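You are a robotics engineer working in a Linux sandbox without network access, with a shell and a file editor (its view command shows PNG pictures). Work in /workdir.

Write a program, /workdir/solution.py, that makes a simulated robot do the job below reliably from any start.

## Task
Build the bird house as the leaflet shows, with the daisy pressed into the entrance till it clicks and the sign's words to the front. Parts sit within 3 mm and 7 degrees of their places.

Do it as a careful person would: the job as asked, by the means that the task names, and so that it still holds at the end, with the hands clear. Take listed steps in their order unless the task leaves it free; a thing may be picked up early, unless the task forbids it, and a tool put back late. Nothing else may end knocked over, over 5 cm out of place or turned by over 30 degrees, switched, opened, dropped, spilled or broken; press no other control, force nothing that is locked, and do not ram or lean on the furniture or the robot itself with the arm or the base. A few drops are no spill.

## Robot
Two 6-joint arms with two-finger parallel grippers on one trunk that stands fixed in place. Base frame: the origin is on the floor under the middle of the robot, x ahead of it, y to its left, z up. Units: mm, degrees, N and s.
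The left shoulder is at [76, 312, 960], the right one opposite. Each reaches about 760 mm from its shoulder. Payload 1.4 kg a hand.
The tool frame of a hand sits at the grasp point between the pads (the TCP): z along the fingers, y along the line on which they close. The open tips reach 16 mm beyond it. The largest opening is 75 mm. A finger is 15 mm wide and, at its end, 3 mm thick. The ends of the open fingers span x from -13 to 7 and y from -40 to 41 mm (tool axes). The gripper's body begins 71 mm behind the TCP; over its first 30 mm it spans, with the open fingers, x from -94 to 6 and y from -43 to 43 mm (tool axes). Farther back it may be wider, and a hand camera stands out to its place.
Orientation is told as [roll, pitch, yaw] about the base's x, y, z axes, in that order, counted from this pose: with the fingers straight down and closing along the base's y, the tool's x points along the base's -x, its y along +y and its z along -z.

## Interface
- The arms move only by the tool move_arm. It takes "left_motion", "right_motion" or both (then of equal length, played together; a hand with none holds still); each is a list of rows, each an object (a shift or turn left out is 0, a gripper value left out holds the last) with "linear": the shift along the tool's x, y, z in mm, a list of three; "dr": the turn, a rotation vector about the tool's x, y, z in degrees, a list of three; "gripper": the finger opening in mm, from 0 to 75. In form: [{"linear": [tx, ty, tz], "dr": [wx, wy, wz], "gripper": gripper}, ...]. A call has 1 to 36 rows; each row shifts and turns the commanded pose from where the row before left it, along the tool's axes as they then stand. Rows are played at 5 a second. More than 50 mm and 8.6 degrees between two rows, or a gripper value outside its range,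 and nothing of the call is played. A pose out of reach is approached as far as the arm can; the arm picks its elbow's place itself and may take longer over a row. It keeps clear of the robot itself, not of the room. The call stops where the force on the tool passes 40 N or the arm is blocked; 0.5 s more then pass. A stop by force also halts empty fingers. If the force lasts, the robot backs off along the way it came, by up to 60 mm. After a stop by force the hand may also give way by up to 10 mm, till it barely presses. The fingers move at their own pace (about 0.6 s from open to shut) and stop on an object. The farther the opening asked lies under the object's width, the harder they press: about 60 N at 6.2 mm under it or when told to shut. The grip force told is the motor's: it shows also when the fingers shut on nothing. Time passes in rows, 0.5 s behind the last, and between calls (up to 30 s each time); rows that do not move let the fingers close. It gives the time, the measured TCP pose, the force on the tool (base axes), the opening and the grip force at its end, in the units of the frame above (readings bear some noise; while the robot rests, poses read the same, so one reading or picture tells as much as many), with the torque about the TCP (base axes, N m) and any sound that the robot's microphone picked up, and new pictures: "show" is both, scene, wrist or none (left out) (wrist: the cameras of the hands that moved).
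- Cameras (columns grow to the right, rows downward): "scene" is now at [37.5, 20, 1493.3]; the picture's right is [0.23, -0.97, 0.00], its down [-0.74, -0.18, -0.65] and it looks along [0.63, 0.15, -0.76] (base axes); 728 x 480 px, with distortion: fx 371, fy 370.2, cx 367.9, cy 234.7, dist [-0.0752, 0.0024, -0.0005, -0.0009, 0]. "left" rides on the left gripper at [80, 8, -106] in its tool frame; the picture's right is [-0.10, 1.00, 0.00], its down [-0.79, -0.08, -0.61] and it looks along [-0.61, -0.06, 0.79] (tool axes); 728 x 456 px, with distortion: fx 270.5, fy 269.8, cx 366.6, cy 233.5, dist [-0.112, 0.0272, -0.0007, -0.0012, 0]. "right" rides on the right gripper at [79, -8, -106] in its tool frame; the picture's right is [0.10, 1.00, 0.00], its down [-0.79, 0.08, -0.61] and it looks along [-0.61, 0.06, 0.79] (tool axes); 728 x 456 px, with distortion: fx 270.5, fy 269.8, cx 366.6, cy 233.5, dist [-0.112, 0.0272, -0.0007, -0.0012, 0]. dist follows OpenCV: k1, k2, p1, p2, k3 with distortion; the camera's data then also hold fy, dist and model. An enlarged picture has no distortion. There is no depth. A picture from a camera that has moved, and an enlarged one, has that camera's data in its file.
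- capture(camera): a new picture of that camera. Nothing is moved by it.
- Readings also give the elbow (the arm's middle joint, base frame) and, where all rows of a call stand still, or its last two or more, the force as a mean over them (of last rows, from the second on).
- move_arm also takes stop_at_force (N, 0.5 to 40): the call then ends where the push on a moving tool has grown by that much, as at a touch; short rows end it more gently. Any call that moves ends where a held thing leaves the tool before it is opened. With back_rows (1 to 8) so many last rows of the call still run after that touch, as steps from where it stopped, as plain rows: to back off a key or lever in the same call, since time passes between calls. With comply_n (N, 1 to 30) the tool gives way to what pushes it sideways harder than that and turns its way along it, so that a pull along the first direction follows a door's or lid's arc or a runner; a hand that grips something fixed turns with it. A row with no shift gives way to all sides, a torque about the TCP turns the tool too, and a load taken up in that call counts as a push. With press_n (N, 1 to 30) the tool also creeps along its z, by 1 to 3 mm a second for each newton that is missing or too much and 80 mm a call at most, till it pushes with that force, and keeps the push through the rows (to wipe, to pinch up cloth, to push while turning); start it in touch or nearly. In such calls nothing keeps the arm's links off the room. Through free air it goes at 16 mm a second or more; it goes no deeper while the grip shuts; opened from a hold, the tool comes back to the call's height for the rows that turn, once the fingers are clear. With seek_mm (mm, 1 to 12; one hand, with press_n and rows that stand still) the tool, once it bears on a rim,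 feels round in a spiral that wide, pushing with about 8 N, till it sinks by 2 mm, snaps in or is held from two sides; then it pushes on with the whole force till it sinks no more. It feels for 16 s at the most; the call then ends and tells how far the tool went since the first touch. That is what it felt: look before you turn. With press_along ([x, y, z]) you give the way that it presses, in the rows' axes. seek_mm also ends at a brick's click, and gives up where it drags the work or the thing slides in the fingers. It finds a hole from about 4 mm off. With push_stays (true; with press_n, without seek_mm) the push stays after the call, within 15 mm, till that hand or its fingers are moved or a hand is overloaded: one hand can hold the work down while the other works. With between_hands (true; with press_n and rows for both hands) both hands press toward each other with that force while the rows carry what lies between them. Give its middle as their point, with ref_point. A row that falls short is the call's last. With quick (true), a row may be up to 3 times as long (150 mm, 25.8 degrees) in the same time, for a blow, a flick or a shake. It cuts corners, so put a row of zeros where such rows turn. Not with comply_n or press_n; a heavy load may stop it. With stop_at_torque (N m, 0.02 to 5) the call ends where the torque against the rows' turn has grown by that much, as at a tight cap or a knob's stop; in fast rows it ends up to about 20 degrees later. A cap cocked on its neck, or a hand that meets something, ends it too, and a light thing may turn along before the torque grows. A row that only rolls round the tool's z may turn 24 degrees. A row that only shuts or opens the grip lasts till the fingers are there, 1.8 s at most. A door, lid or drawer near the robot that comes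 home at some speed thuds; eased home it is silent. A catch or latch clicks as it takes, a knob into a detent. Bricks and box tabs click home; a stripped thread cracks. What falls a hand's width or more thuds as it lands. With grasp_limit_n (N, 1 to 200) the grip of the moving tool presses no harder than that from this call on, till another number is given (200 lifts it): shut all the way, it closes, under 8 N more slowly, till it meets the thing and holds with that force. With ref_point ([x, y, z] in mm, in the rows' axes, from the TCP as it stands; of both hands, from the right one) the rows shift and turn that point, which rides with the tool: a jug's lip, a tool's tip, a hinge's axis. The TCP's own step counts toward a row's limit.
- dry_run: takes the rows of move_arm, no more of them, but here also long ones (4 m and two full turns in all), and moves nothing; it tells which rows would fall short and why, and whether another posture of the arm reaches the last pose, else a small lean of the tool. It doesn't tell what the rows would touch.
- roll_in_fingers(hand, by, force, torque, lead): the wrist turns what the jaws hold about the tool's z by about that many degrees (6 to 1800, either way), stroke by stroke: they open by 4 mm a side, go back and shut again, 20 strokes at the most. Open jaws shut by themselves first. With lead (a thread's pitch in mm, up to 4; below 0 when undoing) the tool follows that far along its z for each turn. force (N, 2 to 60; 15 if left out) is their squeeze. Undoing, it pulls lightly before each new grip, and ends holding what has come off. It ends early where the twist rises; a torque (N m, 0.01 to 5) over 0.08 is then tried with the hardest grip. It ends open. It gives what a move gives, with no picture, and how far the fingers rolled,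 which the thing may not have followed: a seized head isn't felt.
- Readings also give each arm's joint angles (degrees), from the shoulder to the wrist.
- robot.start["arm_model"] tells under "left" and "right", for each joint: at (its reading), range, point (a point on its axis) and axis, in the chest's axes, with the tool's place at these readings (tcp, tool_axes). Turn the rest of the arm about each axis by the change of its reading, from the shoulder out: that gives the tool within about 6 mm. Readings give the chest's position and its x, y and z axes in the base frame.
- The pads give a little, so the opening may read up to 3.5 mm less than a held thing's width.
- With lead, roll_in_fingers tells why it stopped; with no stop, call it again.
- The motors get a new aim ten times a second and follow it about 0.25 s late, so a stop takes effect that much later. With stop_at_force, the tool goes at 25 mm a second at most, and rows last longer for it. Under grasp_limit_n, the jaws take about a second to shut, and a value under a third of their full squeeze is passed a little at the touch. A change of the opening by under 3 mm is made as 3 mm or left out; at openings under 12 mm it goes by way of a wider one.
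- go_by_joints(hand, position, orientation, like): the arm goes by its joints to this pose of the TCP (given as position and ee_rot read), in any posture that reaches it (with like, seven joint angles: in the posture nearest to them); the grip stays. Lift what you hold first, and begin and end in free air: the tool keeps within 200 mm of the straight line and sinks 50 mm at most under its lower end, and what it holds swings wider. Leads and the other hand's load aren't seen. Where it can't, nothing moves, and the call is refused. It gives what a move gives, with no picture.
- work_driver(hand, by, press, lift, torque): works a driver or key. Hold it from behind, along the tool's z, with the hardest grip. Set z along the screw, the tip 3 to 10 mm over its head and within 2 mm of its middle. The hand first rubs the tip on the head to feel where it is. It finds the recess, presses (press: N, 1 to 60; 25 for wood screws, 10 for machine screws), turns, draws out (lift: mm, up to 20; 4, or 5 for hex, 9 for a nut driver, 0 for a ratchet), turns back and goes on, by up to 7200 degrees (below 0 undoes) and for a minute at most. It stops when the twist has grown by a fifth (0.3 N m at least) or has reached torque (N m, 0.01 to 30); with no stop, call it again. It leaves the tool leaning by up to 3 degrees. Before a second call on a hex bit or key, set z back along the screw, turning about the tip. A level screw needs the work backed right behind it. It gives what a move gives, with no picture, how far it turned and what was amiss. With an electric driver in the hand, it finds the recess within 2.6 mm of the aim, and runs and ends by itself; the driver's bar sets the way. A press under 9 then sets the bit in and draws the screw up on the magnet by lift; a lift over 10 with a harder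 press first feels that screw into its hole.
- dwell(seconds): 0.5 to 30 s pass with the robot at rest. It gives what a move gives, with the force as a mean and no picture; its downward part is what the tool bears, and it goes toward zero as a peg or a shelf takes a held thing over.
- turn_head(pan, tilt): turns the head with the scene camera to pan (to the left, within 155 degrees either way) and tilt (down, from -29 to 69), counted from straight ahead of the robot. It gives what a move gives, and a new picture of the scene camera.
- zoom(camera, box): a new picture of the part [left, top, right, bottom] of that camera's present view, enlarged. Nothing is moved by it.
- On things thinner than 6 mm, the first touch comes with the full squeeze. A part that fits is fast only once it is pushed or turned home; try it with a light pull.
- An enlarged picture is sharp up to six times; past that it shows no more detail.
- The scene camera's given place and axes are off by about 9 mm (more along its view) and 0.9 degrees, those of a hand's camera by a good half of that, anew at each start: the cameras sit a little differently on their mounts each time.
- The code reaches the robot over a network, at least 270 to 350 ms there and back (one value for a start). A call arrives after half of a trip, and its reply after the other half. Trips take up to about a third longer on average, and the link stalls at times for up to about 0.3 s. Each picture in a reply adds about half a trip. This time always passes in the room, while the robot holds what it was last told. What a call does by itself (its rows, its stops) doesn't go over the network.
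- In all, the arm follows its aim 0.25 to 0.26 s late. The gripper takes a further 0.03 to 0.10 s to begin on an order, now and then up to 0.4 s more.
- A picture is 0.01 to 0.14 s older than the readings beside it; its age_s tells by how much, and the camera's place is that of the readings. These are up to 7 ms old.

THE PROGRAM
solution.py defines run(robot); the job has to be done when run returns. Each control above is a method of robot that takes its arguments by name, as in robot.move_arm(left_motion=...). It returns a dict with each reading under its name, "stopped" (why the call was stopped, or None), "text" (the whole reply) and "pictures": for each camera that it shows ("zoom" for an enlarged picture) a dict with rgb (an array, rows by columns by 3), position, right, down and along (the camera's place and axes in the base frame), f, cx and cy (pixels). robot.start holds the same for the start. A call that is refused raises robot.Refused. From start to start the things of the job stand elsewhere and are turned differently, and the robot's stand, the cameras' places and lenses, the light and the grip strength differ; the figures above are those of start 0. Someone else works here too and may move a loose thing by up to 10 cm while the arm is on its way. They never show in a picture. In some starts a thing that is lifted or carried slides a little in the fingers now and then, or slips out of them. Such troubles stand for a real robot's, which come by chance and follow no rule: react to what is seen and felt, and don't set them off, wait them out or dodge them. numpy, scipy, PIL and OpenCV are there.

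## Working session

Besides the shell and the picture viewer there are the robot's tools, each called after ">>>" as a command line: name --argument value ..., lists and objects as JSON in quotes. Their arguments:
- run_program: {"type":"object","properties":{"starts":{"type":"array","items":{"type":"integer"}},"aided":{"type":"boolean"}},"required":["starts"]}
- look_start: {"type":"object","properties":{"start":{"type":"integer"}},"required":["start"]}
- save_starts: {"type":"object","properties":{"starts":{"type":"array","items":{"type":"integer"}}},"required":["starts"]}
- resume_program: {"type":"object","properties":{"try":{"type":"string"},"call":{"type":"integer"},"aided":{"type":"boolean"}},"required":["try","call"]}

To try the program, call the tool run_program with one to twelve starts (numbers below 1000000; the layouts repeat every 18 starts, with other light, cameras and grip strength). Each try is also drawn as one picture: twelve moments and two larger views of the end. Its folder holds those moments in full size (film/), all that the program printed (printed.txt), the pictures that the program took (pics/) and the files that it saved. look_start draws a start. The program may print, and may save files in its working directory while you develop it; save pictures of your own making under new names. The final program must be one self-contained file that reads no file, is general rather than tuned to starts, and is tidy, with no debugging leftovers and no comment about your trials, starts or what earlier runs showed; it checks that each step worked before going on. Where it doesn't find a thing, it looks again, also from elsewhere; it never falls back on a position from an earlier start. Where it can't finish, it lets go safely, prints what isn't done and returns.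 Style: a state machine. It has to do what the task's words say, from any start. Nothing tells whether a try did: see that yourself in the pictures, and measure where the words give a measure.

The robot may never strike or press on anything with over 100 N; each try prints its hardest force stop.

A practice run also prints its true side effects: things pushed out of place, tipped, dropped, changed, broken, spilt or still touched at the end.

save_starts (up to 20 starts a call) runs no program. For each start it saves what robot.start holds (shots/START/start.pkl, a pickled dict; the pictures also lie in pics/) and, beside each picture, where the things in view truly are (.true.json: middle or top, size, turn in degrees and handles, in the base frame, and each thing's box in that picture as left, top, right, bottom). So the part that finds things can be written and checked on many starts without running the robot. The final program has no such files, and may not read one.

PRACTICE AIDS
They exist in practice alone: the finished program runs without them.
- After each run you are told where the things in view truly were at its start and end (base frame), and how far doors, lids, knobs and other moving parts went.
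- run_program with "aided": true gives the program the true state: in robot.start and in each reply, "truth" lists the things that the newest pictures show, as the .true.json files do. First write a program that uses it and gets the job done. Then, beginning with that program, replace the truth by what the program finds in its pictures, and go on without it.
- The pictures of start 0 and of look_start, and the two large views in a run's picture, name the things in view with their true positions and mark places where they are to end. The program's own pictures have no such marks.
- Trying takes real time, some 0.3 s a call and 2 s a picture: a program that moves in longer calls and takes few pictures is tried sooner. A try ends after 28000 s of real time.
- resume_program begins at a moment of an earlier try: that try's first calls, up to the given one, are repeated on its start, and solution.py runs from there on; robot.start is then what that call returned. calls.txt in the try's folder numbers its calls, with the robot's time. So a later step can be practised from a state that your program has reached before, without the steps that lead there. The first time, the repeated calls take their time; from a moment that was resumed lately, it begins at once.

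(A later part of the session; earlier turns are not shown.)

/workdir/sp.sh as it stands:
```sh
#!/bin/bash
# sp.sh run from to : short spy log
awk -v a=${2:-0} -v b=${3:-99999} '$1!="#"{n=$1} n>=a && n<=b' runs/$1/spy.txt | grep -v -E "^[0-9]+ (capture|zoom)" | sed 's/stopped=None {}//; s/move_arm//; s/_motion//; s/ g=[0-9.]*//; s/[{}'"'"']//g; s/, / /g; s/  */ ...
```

View /workdir/runs/037_start139/film.png

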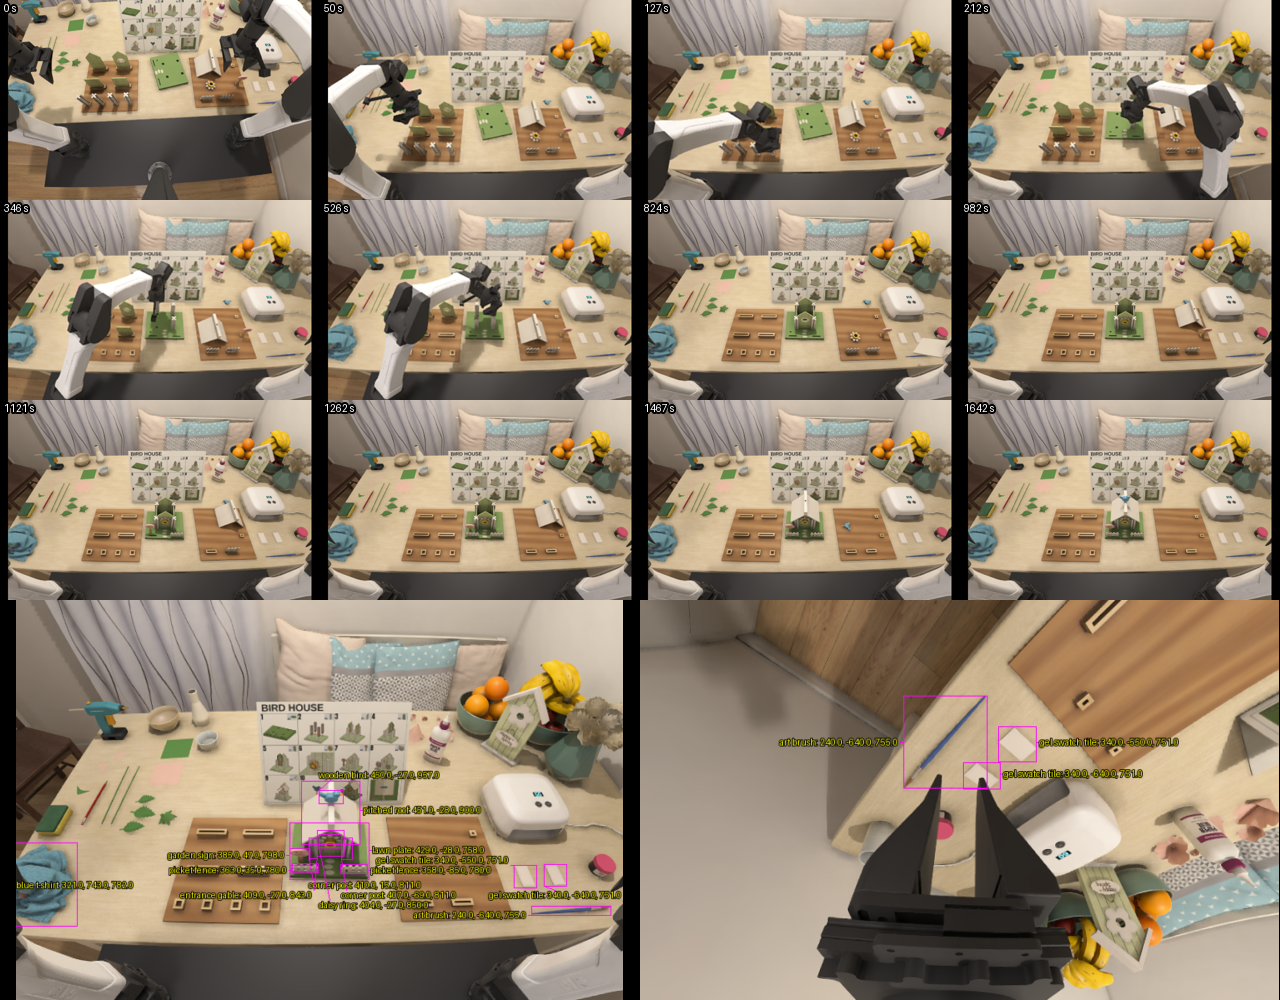

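```bash
cd /workdir && awk '$1>=755 && $1<=800' runs/037_start139/vision.txt | cut -c1-200; echo; awk '$1>=330 && $1<=350' runs/036_start133/vision.txt | cut -c1-200; ./sp.sh 036_start133 326 350 220
```

```text
756 plate sup=0.95 n=128 d=[ 0.01  0.01  0.05 -0.   -0.   -0.01] at=[421.7 -17.  766.1] yaw=-91.1 up=1.00
756 left sup=0.81 n=417 d=[-0.03 -0.01  0.03  0.   -0.   -0.  ] at=[376.3 244.4 756. ] yaw=-89.9 up=1.00
756 right sup=0.81 n=213 d=[ 0.01 -0.    0.03 -0.   -0.   -0.  ] at=[ 383.  -325.8  756. ] yaw=-89.7 up=1.00
757 post sup=0.85 n=50 d=[ 0.06  0.21  0.01  0.41  0.14 -3.06] at=[400.9 -58.6 765.1] yaw=-3.0 up=1.00
757 post sup=0.00 n=0 d=[ 0.  0.  0. -0.  0.  0.] at=[485.2 -60.5 765.2] yaw=88.8 up=1.00
757 post sup=0.00 n=0 d=[ 0.  0.  0. -0.  0.  0.] at=[486.8  24.1 765.1] yaw=-1.1 up=1.00
757 post sup=0.95 n=56 d=[0.05 0.06 0.02 0.19 0.35 2.59] at=[402.3  25.5 764.9] yaw=1.7 up=1.00
757 side wall sup=0.00 n=0 d=[ 0.  0.  0.  0. -0. -0.] at=[442.  -59.3 765.9] yaw=-0.3 up=1.00
757 side wall sup=0.00 n=0 d=[ 0.  0.  0. -0. -0. -0.] at=[445.3  25.2 765.9] yaw=-1.8 up=1.00
757 plain gable sup=0.00 n=0 d=[ 0.  0.  0. -0. -0. -0.] at=[485.6 -18.4 765.6] yaw=89.3 up=1.00
757 entrance gable sup=0.46 n=10 d=[0.21 0.39 0.13 0.12 0.23 0.46] at=[402.  -16.8 766.5] yaw=-90.9 up=1.00
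757 sign sup=0.97 n=162 d=[ 0.01  0.29 -0.05  0.92 -0.26  0.37] at=[377.8  57.1 766. ] yaw=-91.5 up=1.00
757 fence sup=0.87 n=208 d=[ 0.06 -0.02  0.07  0.73 -0.05 -0.  ] at=[354.8  44.8 766.1] yaw=88.9 up=1.00
757 fence sup=0.85 n=219 d=[-0.57 -0.03 -0.06  0.19  0.27 -0.1 ] at=[352.5 -75.5 766.3] yaw=-91.1 up=1.00
757 roof sup=0.91 n=117 d=[ 0.27 -0.24 -0.77 -0.02  0.01  0.31] at=[443.9 -17.2 919.2] yaw=89.6 up=1.00
757 roof sup=0.91 n=117 d=[ 0.29  0.28 -0.06  0.09  0.13  0.63] at=[443.4 -17.2 919.9] yaw=89.6 up=1.00
759 right sup=0.58 n=12 d=[-0.99 -1.99 -0.48 -0.07  0.02  0.27] at=[ 381.  -324.8  755.5] yaw=-89.4 up=1.00
760 bird sup=0.76 n=171 d=[ 3.15 -0.62 -0.51  0.68  0.03  0.01] at=[ 559.2 -401.8  755.9] yaw=91.7 up=-0.01
760 bird sup=0.75 n=171 d=[ 3.15 -0.67 -0.48  0.66  0.03  0.02] at=[ 559.2 -401.8  755.9] yaw=91.7 up=-0.01
773 bird sup=0.85 n=263 d=[ 0.24 -0.31  0.83 -0.06 -0.02  0.29] at=[ 410.7 -231.8  828.1] yaw=0.4 up=0.00
773 bird sup=0.86 n=263 d=[ 0.24 -0.34  0.86 -0.06 -0.03  0.26] at=[ 410.7 -231.8  828. ] yaw=0.4 up=0.00
773 right sup=0.84 n=157 d=[ 1.59 -1.13  0.9  -0.25 -0.7  -0.16] at=[ 381.9 -327.4  756.9] yaw=-89.8 up=1.00
776 bird sup=0.84 n=327 d=[ 0.24 -0.19  0.72 -0.27 -0.05  0.51] at=[ 409.2 -230.5  776.9] yaw=0.1 up=0.01
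776 bird sup=0.84 n=327 d=[ 0.24 -0.2   0.73 -0.26 -0.04  0.53] at=[ 409.2 -230.5  776.9] yaw=0.1 up=0.01
776 right sup=0.82 n=157 d=[-0.69 -1.17 -0.51 -0.3  -0.02 -0.08] at=[ 380.9 -326.4  756.3] yaw=-89.9 up=1.00
782 right sup=0.78 n=173 d=[-0.4  -1.76  0.67 -0.45 -0.67  0.21] at=[ 381.2 -325.4  756.7] yaw=-89.4 up=1.00
782 bird sup=0.44 n=321 d=[ 1.3   0.19 -0.2  -1.29  3.81  3.06] at=[ 409.1 -228.3  762.5] yaw=4.4 up=0.04
785 right sup=0.90 n=176 d=[ 1.27 -1.63  0.45 -0.25 -0.65 -0.  ] at=[ 381.4 -327.   756.4] yaw=-89.7 up=1.00
785 bird sup=0.46 n=324 d=[ 1.25 -0.09 -0.08 -1.34  4.38  4.79] at=[ 409.6 -230.2  762.1] yaw=4.8 up=0.04
788 plate sup=0.95 n=128 d=[-0.   -0.01  0.05 -0.   -0.    0.  ] at=[421.7 -17.  766.1] yaw=-91.1 up=1.00
788 left sup=0.82 n=417 d=[ 0.03 -0.01  0.03  0.   -0.   -0.01] at=[376.3 244.4 756. ] yaw=-89.9 up=1.00
788 right sup=0.81 n=213 d=[-0.01  0.03  0.03  0.   -0.    0.01] at=[ 383.  -325.7  756. ] yaw=-89.7 up=1.00
789 bird sup=0.25 n=126 d=[ 0.22  5.23 -0.11  0.01 -0.04 -0.73] at=[ 463.4 -425.   767.9] yaw=89.6 up=1.00
790 bird sup=0.82 n=141 d=[-1.9  -0.17 -1.65  0.05  0.24 -0.06] at=[ 412.4 -230.2  762.8] yaw=0.2 up=-0.00
790 bird sup=0.79 n=141 d=[ 0.05 -0.14  0.05  0.06  0.04 -0.06] at=[ 412.3 -230.2  762.9] yaw=0.3 up=-0.00
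790 bird sup=0.79 n=134 d=[-0.78 -2.19 -0.94  0.77  0.4  -0.52] at=[ 413.5 -231.   760.8] yaw=0.4 up=-0.01
790 bird sup=0.78 n=139 d=[-1.59 -0.7  -1.43  0.79  0.38 -0.64] at=[ 412.7 -230.5  762.3] yaw=0.4 up=-0.01
790 bird sup=0.78 n=135 d=[ 0.96 -1.71  0.62  0.72  0.14 -0.55] at=[ 413.2 -230.8  761.3] yaw=0.4 up=-0.01
790 bird sup=0.78 n=136 d=[ 0.91 -1.58  0.58  0.75  0.15 -0.46] at=[ 413.1 -230.7  761.5] yaw=0.4 up=-0.02
790 bird sup=0.40 n=154 d=[-2.82 -1.22  9.02 -2.04 -1.02 -1.55] at=[ 410.2 -256.1  763.4] yaw=179.8 up=0.20
791 bird sup=0.10 n=152 d=[-1.03 -0.01  1.39  0.   -0.88 -0.  ] at=[ 542.  -399.1  757. ] yaw=-89.1 up=0.00
791 bird sup=0.10 n=164 d=[-0.67  0.01  0.08 -0.   -1.21 -0.  ] at=[ 542.1 -398.4  757. ] yaw=-87.9 up=0.00
791 bird sup=0.10 n=175 d=[ 2.42  0.29 -0.83 -0.03 -0.38  0.48] at=[ 540.6 -391.8  756.7] yaw=-119.6 up=-0.00
792 bird sup=0.14 n=142 d=[-0.87  2.86  0.04  0.    0.    1.7 ] at=[ 528.9 -371.4  767.5] yaw=-103.3 up=1.00
792 bird sup=0.14 n=140 d=[-1.39 -0.32 -0.02  0.   -0.    1.24] at=[ 528.9 -370.   767.5] yaw=-102.1 up=1.00
792 bird sup=0.15 n=103 d=[ 2.68 -2.09 -0.4   1.22  5.37 -0.75] at=[ 530.4 -404.4  754.9] yaw=170.4 up=-0.02
793 bird sup=0.80 n=141 d=[-1.91 -0.19 -1.65  0.04  0.17 -0.07] at=[ 412.4 -230.2  762.8] yaw=0.2 up=-0.00
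793 bird sup=0.83 n=158 d=[ 0.11 -0.17  0.08  0.05  0.08 -0.06] at=[ 412.4 -230.2  762.9] yaw=0.3 up=-0.00
793 bird sup=0.81 n=135 d=[-0.98 -1.85 -1.06  0.63  0.31 -0.53] at=[ 413.3 -230.8  761.1] yaw=0.3 up=-0.01
794 post sup=0.85 n=50 d=[ 0.06  0.22  0.01  0.45  0.14 -3.26] at=[400.9 -58.6 765.1] yaw=-3.2 up=1.00
794 post sup=0.00 n=0 d=[ 0.  0.  0.  0. -0. -0.] at=[485.2 -60.5 765.2] yaw=88.8 up=1.00
794 post sup=0.00 n=0 d=[ 0.  0.  0. -0. -0. -0.] at=[486.8  24.2 765.1] yaw=-1.1 up=1.00
794 post sup=0.96 n=55 d=[0.05 0.02 0.02 0.17 0.34 2.62] at=[402.3  25.4 764.9] yaw=1.7 up=1.00
794 side wall sup=0.00 n=0 d=[ 0.  0.  0.  0. -0. -0.] at=[442.  -59.3 765.9] yaw=-0.3 up=1.00
794 side wall sup=0.00 n=0 d=[0. 0. 0. 0. 0. 0.] at=[445.3  25.2 765.9] yaw=-1.8 up=1.00
794 plain gable sup=0.00 n=0 d=[ 0.  0.  0. -0. -0. -0.] at=[485.6 -18.4 765.6] yaw=89.3 up=1.00
794 entrance gable sup=0.46 n=10 d=[0.14 0.41 0.14 0.2  0.14 0.43] at=[402.  -16.7 766.5] yaw=-90.9 up=1.00
794 sign sup=0.97 n=162 d=[ 0.01  0.3  -0.04  0.93 -0.28  0.4 ] at=[377.8  57.1 766. ] yaw=-91.4 up=1.00
794 fence sup=0.86 n=208 d=[ 0.07 -0.01  0.04  0.81 -0.09 -0.  ] at=[354.8  44.8 766.1] yaw=88.9 up=1.00
794 fence sup=0.85 n=219 d=[-0.55 -0.05 -0.03  0.17  0.2  -0.1 ] at=[352.5 -75.5 766.3] yaw=-91.1 up=1.00
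794 roof sup=0.91 n=117 d=[-0.01 -0.46 -0.66 -0.05 -0.01 -0.  ] at=[443.9 -17.2 919.3] yaw=89.6 up=1.00
794 roof sup=0.91 n=117 d=[ 0.29  0.27 -0.06  0.08  0.13  0.63] at=[443.4 -17.2 919.9] yaw=89.6 up=1.00
796 right sup=0.80 n=109 d=[-0.08 -4.72 -0.34 -0.82 -0.3  -0.06] at=[ 378.3 -325.7  755.7] yaw=-89.7 up=1.00
797 bird sup=0.62 n=138 d=[ 1.12  0.09 -1.32 -0.46  0.57  0.15] at=[ 410.  -229.   762.2] yaw=0.7 up=0.01
797 bird sup=0.72 n=122 d=[ 1.22 -1.03 -1.79 -0.37  0.77  0.02] at=[ 410.1 -228.5  761.1] yaw=0.9 up=0.01
797 bird sup=0.76 n=121 d=[ 1.23  3.91 -2.18 -0.75  0.76 -0.5 ] at=[ 410.2 -228.1  760.1] yaw=0.9 up=0.01

337 plain gable sup=0.92 n=64 d=[ 1.65 -0.76  0.48 -0.38 -0.91 -0.66] at=[507.1 -27.9 887.6] yaw=88.7 up=1.00
337 plain gable sup=0.92 n=64 d=[ 1.65 -0.74  0.5  -0.35 -0.92 -0.67] at=[507.1 -27.9 887.7] yaw=88.7 up=1.00
337 plate sup=0.00 n=0 d=[0. 0. 0. 0. 0. 0.] at=[444.2 -29.5 766. ] yaw=-90.2 up=1.00
337 house sup=0.47 n=207 d=[ 0.77  2.43 -1.39 -0.13 -0.11  0.03] at=[446.7 -30.3 764.6] yaw=-90.2 up=1.00
337 house sup=0.80 n=100 d=[ 0.2   2.8  -1.91 -0.2   0.16  0.2 ] at=[447.  -29.7 764.1] yaw=-90.0 up=1.00
337 house sup=0.47 n=208 d=[ 0.55 -0.32  0.34 -0.02 -0.19 -0.13] at=[446.7 -30.3 764.4] yaw=-90.2 up=1.00
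341 plate sup=0.98 n=163 d=[ 0.01 -0.    0.04 -0.   -0.   -0.01] at=[444.2 -29.5 766. ] yaw=-90.2 up=1.00
341 left sup=0.85 n=403 d=[ 0.02  0.01  0.04  0.   -0.   -0.03] at=[500.  245.9 756. ] yaw=-89.0 up=1.00
341 right sup=0.79 n=157 d=[ 0.04 -0.03  0.02 -0.   -0.    0.06] at=[ 505.8 -346.2  756. ] yaw=-89.9 up=1.00
342 post sup=0.96 n=111 d=[-0.45 -0.05 -0.09  0.01  0.75  1.  ] at=[424.3  12.8 765.4] yaw=-90.5 up=1.00
342 post sup=0.76 n=101 d=[ 0.01  0.3  -0.07 -0.18  0.23 -1.33] at=[508.2 -71.8 765.8] yaw=-1.1 up=1.00
342 post sup=0.76 n=109 d=[ 0.26 -0.05  0.11 -0.13 -0.38 -0.88] at=[508.3 -71.8 766.1] yaw=-1.1 up=1.00
342 post sup=0.84 n=93 d=[-0.48 -0.06 -0.1  -0.18  0.62  0.01] at=[508.3  12.5 765.3] yaw=-90.1 up=1.00
342 post sup=0.86 n=121 d=[-0.23 -0.17 -0.27 -0.22  0.05  1.56] at=[424.3 -71.5 765.6] yaw=1.5 up=1.00
342 side wall sup=0.97 n=22 d=[ 0.06  0.17  0.02  0.32 -0.14  0.1 ] at=[466.4 -71.5 766.3] yaw=-0.5 up=1.00
342 side wall sup=0.86 n=19 d=[-0.05 -0.07 -0.    0.37 -0.07 -0.87] at=[465.4  12.2 766.2] yaw=-0.3 up=1.00
346 plain gable sup=0.94 n=64 d=[ 1.56 -0.78  0.47 -0.42 -0.88 -0.65] at=[499.9 -28.4 876.3] yaw=89.3 up=1.00
346 plain gable sup=0.94 n=64 d=[ 1.56 -0.77  0.48 -0.39 -0.88 -0.65] at=[499.8 -28.4 876.3] yaw=89.3 up=1.00
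346 plate sup=0.00 n=0 d=[0. 0. 0. 0. 0. 0.] at=[444.2 -29.5 766. ] yaw=-90.2 up=1.00
346 house sup=0.16 n=216 d=[-4.8  -0.9  -0.84  0.01  0.02  1.63] at=[443.4 -24.7 765.2] yaw=-88.6 up=1.00
346 house sup=0.26 n=100 d=[-9.21 -7.    0.56  0.2  -0.03  0.93] at=[437.3 -20.3 758.2] yaw=-89.3 up=1.00
346 house sup=0.81 n=80 d=[-2.88 -1.37 -3.81 -0.68  0.26 -0.47] at=[435.9 -17.3 750.3] yaw=-89.8 up=1.00
346 house sup=0.45 n=169 d=[-0.03  0.04 -0.33 -0.12  0.02  0.03] at=[435.9 -17.2 749.9] yaw=-89.7 up=1.00
350 plate sup=0.98 n=163 d=[-0.01  0.    0.04 -0.   -0.    0.01] at=[444.2 -29.5 766. ] yaw=-90.2 up=1.00
350 left sup=0.85 n=403 d=[ 0.01  0.01  0.04  0.   -0.    0.01] at=[500.1 245.9 756. ] yaw=-89.0 up=1.00
350 right sup=0.78 n=157 d=[-0.01  0.    0.02  0.   -0.    0.  ] at=[ 505.8 -346.1  756. ] yaw=-89.9 up=1.00
326 left: 1 t=611.9 p=[570.3 309.4 889.2] r=[3.5 -36.9 -0.9] f=[-1.2 0.5 -1.4] gap=75.1 
327 left: 1 t=613.0 p=[573.6 309.6 894.6] r=[3.9 -37.3 -1.2] f=[-0.5 0.1 -0.6] gap=75.1 
328 left: 6 t=615.0 p=[578.8 310.0 873.3] r=[3.9 -37.6 -1.1] f=[0.3 0.2 0.7] gap=75.1 
329 left: 1 t=616.0 p=[579.1 309.8 867.5] r=[3.9 -37.4 -1.1] f=[-1.8 -0.6 0.6] gap=75.1 
330 left: 1 t=617.1 p=[579.0 309.9 867.7] r=[3.9 -37.4 -1.1] f=[-0.7 0.2 -1.1] gap=75.1 
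331 left: 1 t=618.4 p=[578.2 309.4 867.5] r=[3.4 -37.0 -0.9] f=[-2.7 -0.3 -1.3] gap=75.1 
332 left: 1 t=619.5 p=[578.7 309.8 868.7] r=[3.4 -37.1 -0.9] f=[-2.4 -0.3 0.3] gap=75.1 
333 left: 1 t=621.3 p=[578.9 309.5 868.8] r=[3.5 -37.2 -1.0] f=[0.7 -0.4 0.4] gap=69.7 
334 left: 6 t=623.4 p=[576.3 308.9 897.1] r=[3.5 -36.3 -1.0] f=[-1.3 0.2 -0.9] gap=69.7 
# steady plain gable 6 L71/40
# carry plain gable 6 L71/40
335 left: 25 t=629.5 p=[499.4 -24.7 1005.3] r=[5.6 -39.0 -5.2] f=[-2.7 2.4 -0.4] gap=69.7 
# Setback: the plate or board is not where it was.
# recover plain gable 6 L71/40
# survey plain gable 6 L71/40
338 left: 36 t=639.8 p=[300.1 516.1 1029.1] r=[4.3 -9.8 43.1] f=[0.3 -1.0 -0.1] gap=69.7 
339 left: 8 t=642.4 p=[196.0 525.4 1021.6] r=[0.6 -4.9 55.0] f=[1.5 0.6 1.0] gap=69.7 
340 turn_head pan: 0 tilt: 52 t=643.7 p=[195.7 -525.1 1019.8] r=[0.0 -4.9 -55.0] f=[0.1 0.4 0.5] gap=28.3 
# choose plain gable None
# steady plain gable 6 L71/0.0
# carry plain gable 6 L71/0.0
343 left: 36 t=654.1 p=[536.7 135.7 1010.8] r=[8.1 -31.9 4.9] f=[-2.8 1.5 -1.7] gap=69.7 
344 left: 8 t=656.5 p=[495.5 -26.1 994.4] r=[6.1 -37.4 -4.9] f=[-2.3 1.8 -0.5] gap=69.7 
# Setback: the plate or board is not where it was.
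# recover plain gable 6 L71/0.0
# survey plain gable 6 L71/0.0
347 left: 36 t=667.5 p=[298.6 515.8 1013.5] r=[2.2 -9.6 44.1] f=[1.8 1.0 0.8] gap=69.7 
348 left: 8 t=669.9 p=[195.7 524.2 1004.3] r=[-2.0 -5.0 55.6] f=[1.0 1.2 0.4] gap=69.7 
349 turn_head pan: 0 tilt: 52 t=671.2 p=[195.7 -525.1 1019.8] r=[0.0 -4.9 -55.0] f=[0.3 0.9 -1.0] gap=28.3 
```

```bash
cd /workdir && cat dev/show.py; sed -n 1,243p src/b_vision.py
```

```text
# usage: show.py run call [call...] : pictures used in the fits logged at these calls, with fitted outlines
exec(open('/workdir/dev/dv.py').read())
SH={k.name:k.shape for k in (A_POST,A_WALL,A_GABLE,AN_ENTRANCE,A_DAISY,A_SIGN,A_FENCE,A_ROOF,A_BIRD)};SH.update(BASES)
def pic(run,n):
    fs=sorted(glob.glob(f'/workdir/runs/{run}/pics/*.png'),key=lambda p:int(p.split('/')[-1].split('_')[0]));fs=[f for f in fs if '/000_' not in f]
    ns=[int(l.split()[0]) for l in open(f'/workdir/runs/{run}/spy.txt') if l.split()[1] in ('capture','zoom','turn_head')]
    return load(fs[len(fs)-len(ns)+ns.index(n)])
def show(run,calls,overlay=True,s=1):
    L=pickle.load(open(f'/workdir/runs/{run}/log.pkl','rb'));ims=[]
    for c in calls:
        es=[e for e in L if any(n==c for n,_ in e[2])]
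        v=pic(run,c)
        im=cv2.resize(v.rgb[...,::-1],None,fx=s,fy=s,interpolation=cv2.INTER_CUBIC)
        if es and overlay:
            v.pose=[p for n,p in es[0][2] if n==c][0]
            things=[(SH[e[1]],e[4]) for e in es if e[1] in SH]
            for k,t in enumerate(things): draw(v,[t],[o for o in things if o[0] is not t[0]],s,im,[(0,0,255),(255,0,0),(0,255,255),(255,0,255)][k%4])
        cv2.putText(im,str(c),(5,20),0,.7,(255,255,255),2);ims.append(im)
    return ims
if __name__=='__main__':
    a=sys.argv[1:];raw='raw' in a;a=[x for x in a if x!='raw']
    ims=show(a[0],[int(x) for x in a[1:]],not raw);sheet(ims,2 if len(ims)>1 else 1,size=(728,456))


# ---------------------------------------------------------------- pictures and fitting shapes to them

# Turns the logarithms of red, green and blue into brightness and two colour contrasts, alike in any light.
TONES = np.float32([(1 / 3, 1 / 3, 1 / 3), (-2, 2, 0), (0.6, 0.6, -1.2)]).T


class View:
    """One picture with its camera."""

    def __init__(self, picture):
        self.rgb = np.asarray(picture["rgb"])
        self.height, self.width = self.rgb.shape[:2]
        axes = np.array([picture["right"], picture["down"], picture["along"]]).T
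        self.pose = frame(Rotation.from_matrix(axes).as_matrix(), picture["position"])
        self.focal = np.array([picture["f"], picture.get("fy", picture["f"])])
        self.centre = np.array([picture["cx"], picture["cy"]])
        self.dist = np.array(picture.get("dist", [0.0] * 5), float)
        self.layers = {}

    def pixels(self, points):
        """Where points, given in the camera's axes, show."""
        depth = np.maximum(points[..., 2], 1.0)
        x, y = (points[..., 0] / depth).clip(-2.5, 2.5), (points[..., 1] / depth).clip(-2.5, 2.5)
        k1, k2, p1, p2, k3 = self.dist
        r2 = x * x + y * y
        gain = 1 + r2 * (k1 + r2 * (k2 + r2 * k3))
        u = x * gain + 2 * p1 * x * y + p2 * (r2 + 2 * x * x)
        v = y * gain + 2 * p2 * x * y + p1 * (r2 + 2 * y * y)
        return np.stack([u, v], -1) * self.focal + self.centre

    def project(self, points):
        return self.pixels(apply(inv(self.pose), points))

    def rays(self, pixels):
        """The lines of sight through pixels, in the base frame."""
        p = (np.asarray(pixels, float).reshape(-1, 1, 2) - self.centre) / self.focal
        p = cv2.undistortPoints(p, np.eye(3), self.dist)[:, 0]
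        return unit(np.c_[p, np.ones(len(p))]) @ self.pose[:3, :3].T

    def on_level(self, pixels, z):
        rays, eye = self.rays(pixels), self.pose[:3, 3]
        return eye + rays * ((z - eye[2]) / rays[:, 2])[:, None]

    def inside(self, pixels, margin=3):
        return ((pixels > margin) & (pixels < (self.width - 1 - margin, self.height - 1 - margin))).all(-1)

    def soft(self, blur):
        if blur not in self.layers:
            self.layers[blur] = cv2.GaussianBlur(self.rgb.astype(np.float32), (0, 0), blur) + 25
        return self.layers[blur]

    def sample(self, image, pixels):
        shape = pixels.shape[:-1]
        flat = pixels.reshape(-1, 2).astype(np.float32)
        flat = np.pad(flat, ((0, -len(flat) % 512), (0, 0))).reshape(-1, 512, 2)
        values = cv2.remap(image, flat, None, cv2.INTER_LINEAR, borderMode=cv2.BORDER_REPLICATE)
        return values.reshape(-1, *image.shape[2:])[:int(np.prod(shape))].reshape(*shape, *image.shape[2:])


class Outline:
    """The edge points of a shape that a view shows, with the way in which they move in it."""

    def __init__(self, view, shape, pose, cover=(), only=None):
        self.view = view
        local = inv(view.pose) @ pose
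        eye = inv(local)[:3, 3]
        sight = unit(eye - shape.points)
        facing = (shape.normals * sight[:, None]).sum(2)
        keep = (facing.max(1) > 0.02) & ~(shape.rounded & (facing.min(1) > 0))
        rim = np.cross(sight, shape.along)
        keep &= norm(rim) > 0.15
        seen = apply(local, shape.points)
        keep &= view.inside(view.pixels(seen)) & (seen[:, 2] > 20)
        if only is not None:
            keep &= only(shape.points)
        index = np.flatnonzero(keep)
        lifted = shape.points[index] + 0.12 * shape.normals[index].sum(1) + 0.3 * sight[index]
        shown = ~shape.hides(np.eye(4), eye, lifted)
        lifted = apply(pose, lifted)
        for other, other_pose in cover:
            shown &= ~other.hides(other_pose, view.pose[:3, 3], lifted)
        index = index[shown]
        rim = unit(rim) * np.sign((rim * shape.normals.sum(1)).sum(1, keepdims=True))
        self.points = (shape.cores + shape.fillet * rim)[index]
        self.share, self.along = shape.share[index], shape.along[index]
        self.place(pose)

    def place(self, pose):
        local = inv(self.view.pose) @ pose
        self.pixels = self.view.pixels(apply(local, self.points))
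        self.tangent = unit(self.view.pixels(apply(local, self.points + 0.2 * self.along)) - self.pixels)
        self.normal = self.tangent[:, ::-1] * (1, -1)
        self.local = local

    def moves(self, pose):
        """How far each point moves across its edge when the shape goes to another pose."""
        pixels = self.view.pixels(apply(inv(self.view.pose) @ pose, self.points))
        return ((pixels - self.pixels) * self.normal).sum(1)

    def profile(self, reach, blur, step=1.0):
        """The strength of an edge at each distance across each point."""
        steps = np.arange(-round(reach / step) - 1, round(reach / step) + 2) * step
        across = self.pixels[:, None] + steps[:, None] * self.normal[:, None]
        image = self.view.soft(blur)
        rgb = sum(self.view.sample(image, across + k * blur * self.tangent[:, None]) for k in (-2, 0, 2)) / 3
        level = rgb.mean(1, keepdims=True) if reach < 16 else rgb[:, 1:-1]
        strength = norm((rgb[:, 2:] - rgb[:, :-2]) / level @ TONES) / (2 * step) * np.hypot(blur, 0.9) * 2.5
        return steps[1:-1], strength * self.view.inside(across[:, 1:-1], 1)

    def match(self, reach, blur):
        """For each point the distance to the likeliest edge, and how clear that edge is (0 to 1)."""
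        step = max(0.5, blur / 2)
        steps, strength = self.profile(reach + step, blur, step)
        left, mid, right = strength[:, :-2], strength[:, 1:-1], strength[:, 2:]
        clear = mid ** 2 / (mid ** 2 + FAINT_EDGE ** 2)
        merit = ((mid >= left) & (mid > right)) * clear * mid ** 0.25 * np.exp(-(steps[1:-1] / reach) ** 2)
        rows, best = np.arange(len(mid)), merit.argmax(1)
        left, mid, right = left[rows, best], mid[rows, best], right[rows, best]
        fine = (0.5 * (left - right) / np.minimum(left - 2 * mid + right, -1e-9)).clip(-1, 1)
        return steps[1:-1][best] + fine * step, clear[rows, best] * (merit[rows, best] > 0)


FAINT_EDGE = 0.07


class Fit:
    """Fits unknowns so that shapes meet the edges in pictures.

    Each item is (view, shape, a function from the unknowns to the shape's pose, what may cover it, which points
    count). The spread tells how far each unknown may lie from zero.
    """

    def __init__(self, items, spread):
        self.items = [tuple(item) + ((), None)[len(item) - 3:] for item in items]
        self.spread = np.array(spread, float)
        self.value = np.zeros(len(self.spread))
        self.support, self.shown, self.merit = 0.0, 0.0, -1.0

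    def outlines(self):
        found = [(Outline(view, shape, pose(self.value), cover, only), pose)
                 for view, shape, pose, cover, only in self.items]
        return [(outline, pose) for outline, pose in found if len(outline.points)]

    def slopes(self, outlines):
        steps = np.diag(np.minimum(self.spread, 1.0) * 0.02)
        return np.concatenate([np.array([outline.moves(pose(self.value + step)) / step.sum() for step in steps]).T
                               for outline, pose in outlines])

    def search(self, trials, blur):
        """Goes to that one of many changes of the unknowns at which most edges are met."""
        outlines = self.outlines()
        if not outlines:
            return self
        pick = slice(None, None, 1 + sum(len(o.points) for o, _ in outlines) // 500)
        moves = np.float32(self.slopes(outlines)[pick]) @ np.float32(trials).T / (blur / 2)
        reach = min(int(np.abs(moves).max()) + 1, 300)
        strength = np.concatenate([o.profile(reach * blur / 2, blur, blur / 2)[1] for o, _ in outlines])[pick]
        share = np.concatenate([o.share for o, _ in outlines])[pick]
        clear = strength / (strength + 3 * FAINT_EDGE)
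        clear = (clear - cv2.blur(clear, (21, 1))) * share[:, None]
        columns = (moves + reach + 0.5).astype(int).clip(0, 2 * reach)
        merit = np.take_along_axis(clear, columns, 1).sum(0) / share.sum()
        merit -= 0.002 * (((self.value + trials) / self.spread) ** 2).sum(1)
        self.value, self.merit = self.value + trials[merit.argmax()], merit.max()
        return self

    def refine(self, reaches=(8, 5, 3, 2, 2)):
        for reach in reaches:
            outlines = self.outlines()
            if not outlines:
                self.support, self.shown = 0.0, 0.0
                return self
            blur = 0.8 if reach < 4 else 1.4 if reach < 10 else 2.4
            gap, clear = np.concatenate([o.match(reach, blur) for o, _ in outlines], 1)
            share = np.concatenate([o.share for o, _ in outlines])
            slopes = self.slopes(outlines)
            change = np.zeros(len(self.value))
            for scale in reach * np.array([1.0, 0.6, 0.4, 0.3, 0.3]):
                rest = gap - slopes @ change
                weight = share * clear / (1 + (rest / scale) ** 2) ** 2 / (2 * scale) ** 2
                normal = slopes.T @ (slopes * weight[:, None]) + np.diag(self.spread ** -2)
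                change = np.linalg.solve(normal, slopes.T @ (weight * gap) - self.value / self.spread ** 2)
            self.value = self.value + change
            met = share * clear * (np.abs(gap - slopes @ change) < 1.0)
            self.support, self.shown = met.sum() / max(share.sum(), 20), share.sum()
        return self


def grid(*axes):
    """All combinations of values; each axis is (half its range, its step), or None for zero alone."""
    ranges = [[0.0] if axis is None else np.arange(-round(axis[0] / axis[1]), round(axis[0] / axis[1]) + 1) * axis[1]
              for axis in axes]
    return np.stack(np.meshgrid(*ranges, indexing="ij"), -1).reshape(-1, len(axes))


Sighting = collections.namedtuple("Sighting", "pose support shown")


def locate(views, shape, guesses, spread, span=None, cover=(), axes=None):
    """Fits a shape near a guessed pose, or near the best of several.

    It shifts and turns in the given axes, or else about its middle. The span is the grid that is searched in the
    first view; further views add detail.
    """
    def begin(guess):
        pivot = shift(apply(guess, shape.middle)) if axes is None else axes
        local = inv(pivot) @ guess
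        fit = Fit([(views[0], shape, lambda v: pivot @ nudge(v) @ local, cover)], spread)
        return fit.search(trials, 2.0) if span else fit

    def finish(fit):
        fit.refine((10, 7, 5, 3, 2) if span else (5, 3, 2))
        fit.items = [(view, *fit.items[0][1:]) for view in views]
        fit.refine((5, 3, 2, 2) if len(views) > 1 else (2,))
        return Sighting(fit.items[0][2](fit.value), fit.support, fit.shown)

    trials = grid(*span) if span else None
    fits = sorted(map(begin, np.reshape(guesses, (-1, 4, 4))), key=lambda fit: -fit.merit)
    return max(map(finish, fits[:4]), key=lambda seen: seen.support)


def better(likely, other, margin=0.1):
    """The likelier of two sightings, unless the other fits clearly better."""
    return other if other.support > likely.support + margin else likely


def across(view, pose, reach, step, swing, turn_step):
    """The span of shifts across the line of sight to a pose, and of turns about the upright."""
    along = np.abs(np.reshape(pose, (-1, 4, 4))[0, :3, 3] - view.pose[:3, 3]).argmax()
    return *[None if axis == along else (reach, step) for axis in range(3)], None, None, (swing, turn_step)


def locate_widely(view, shape, pose, doubt, cover):
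    """Fits a plate or a board that may be 40 mm and 6 degrees from the pose, times the doubt."""
    spread = np.array((20, 20, 12, 4, 4, 5)) * doubt
    guesses = [shift(step * doubt) @ pose for step in grid((28, 28), (28, 28), (12, 12))]
    seen = locate([view], shape, guesses, spread, across(view, pose, *np.array((14, 2, 6, 2)) * doubt), cover)
    if seen.support > 0.8:
        return seen
    guesses = [seen.pose @ nudge(step * doubt) for step in grid(None, None, (6, 6), (3, 3), (3, 3), None)]
    return better(seen, locate([view], shape, guesses, spread / 2, across(view, pose, 6, 1, 3, 1), cover), 0)
```

```bash
cd /workdir && python dev/show.py 036_start133 337 346
```

```text
(no output)
```

View /workdir/dev/v.png

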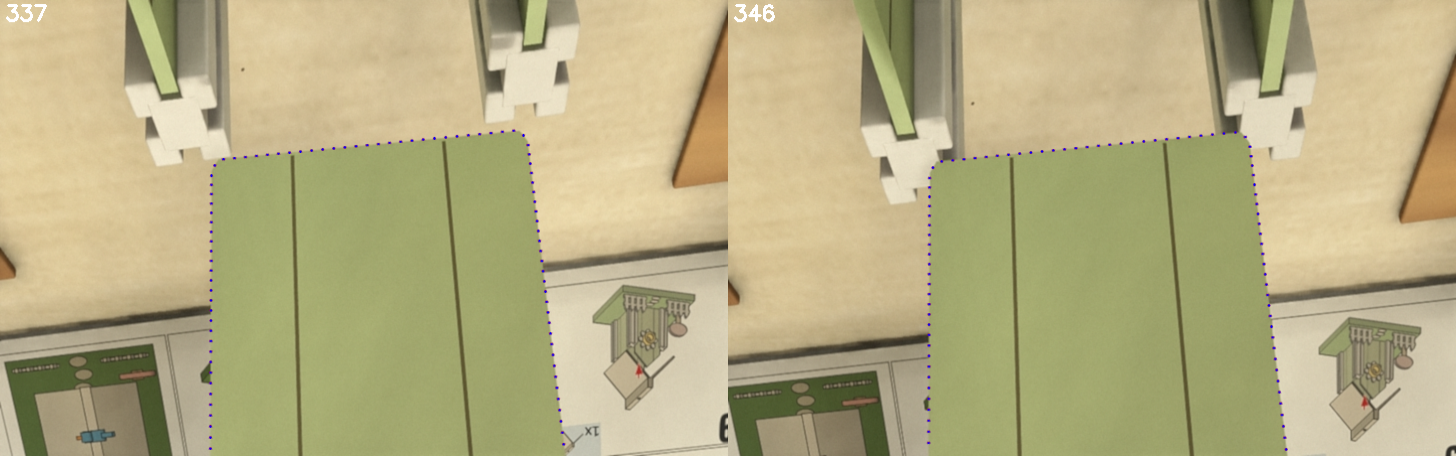

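```bash
cd /workdir && cp dev/v.png dev/v2.png && python dev/show.py 036_start133 336 337 345 346 raw
```

```text
(no output)
```

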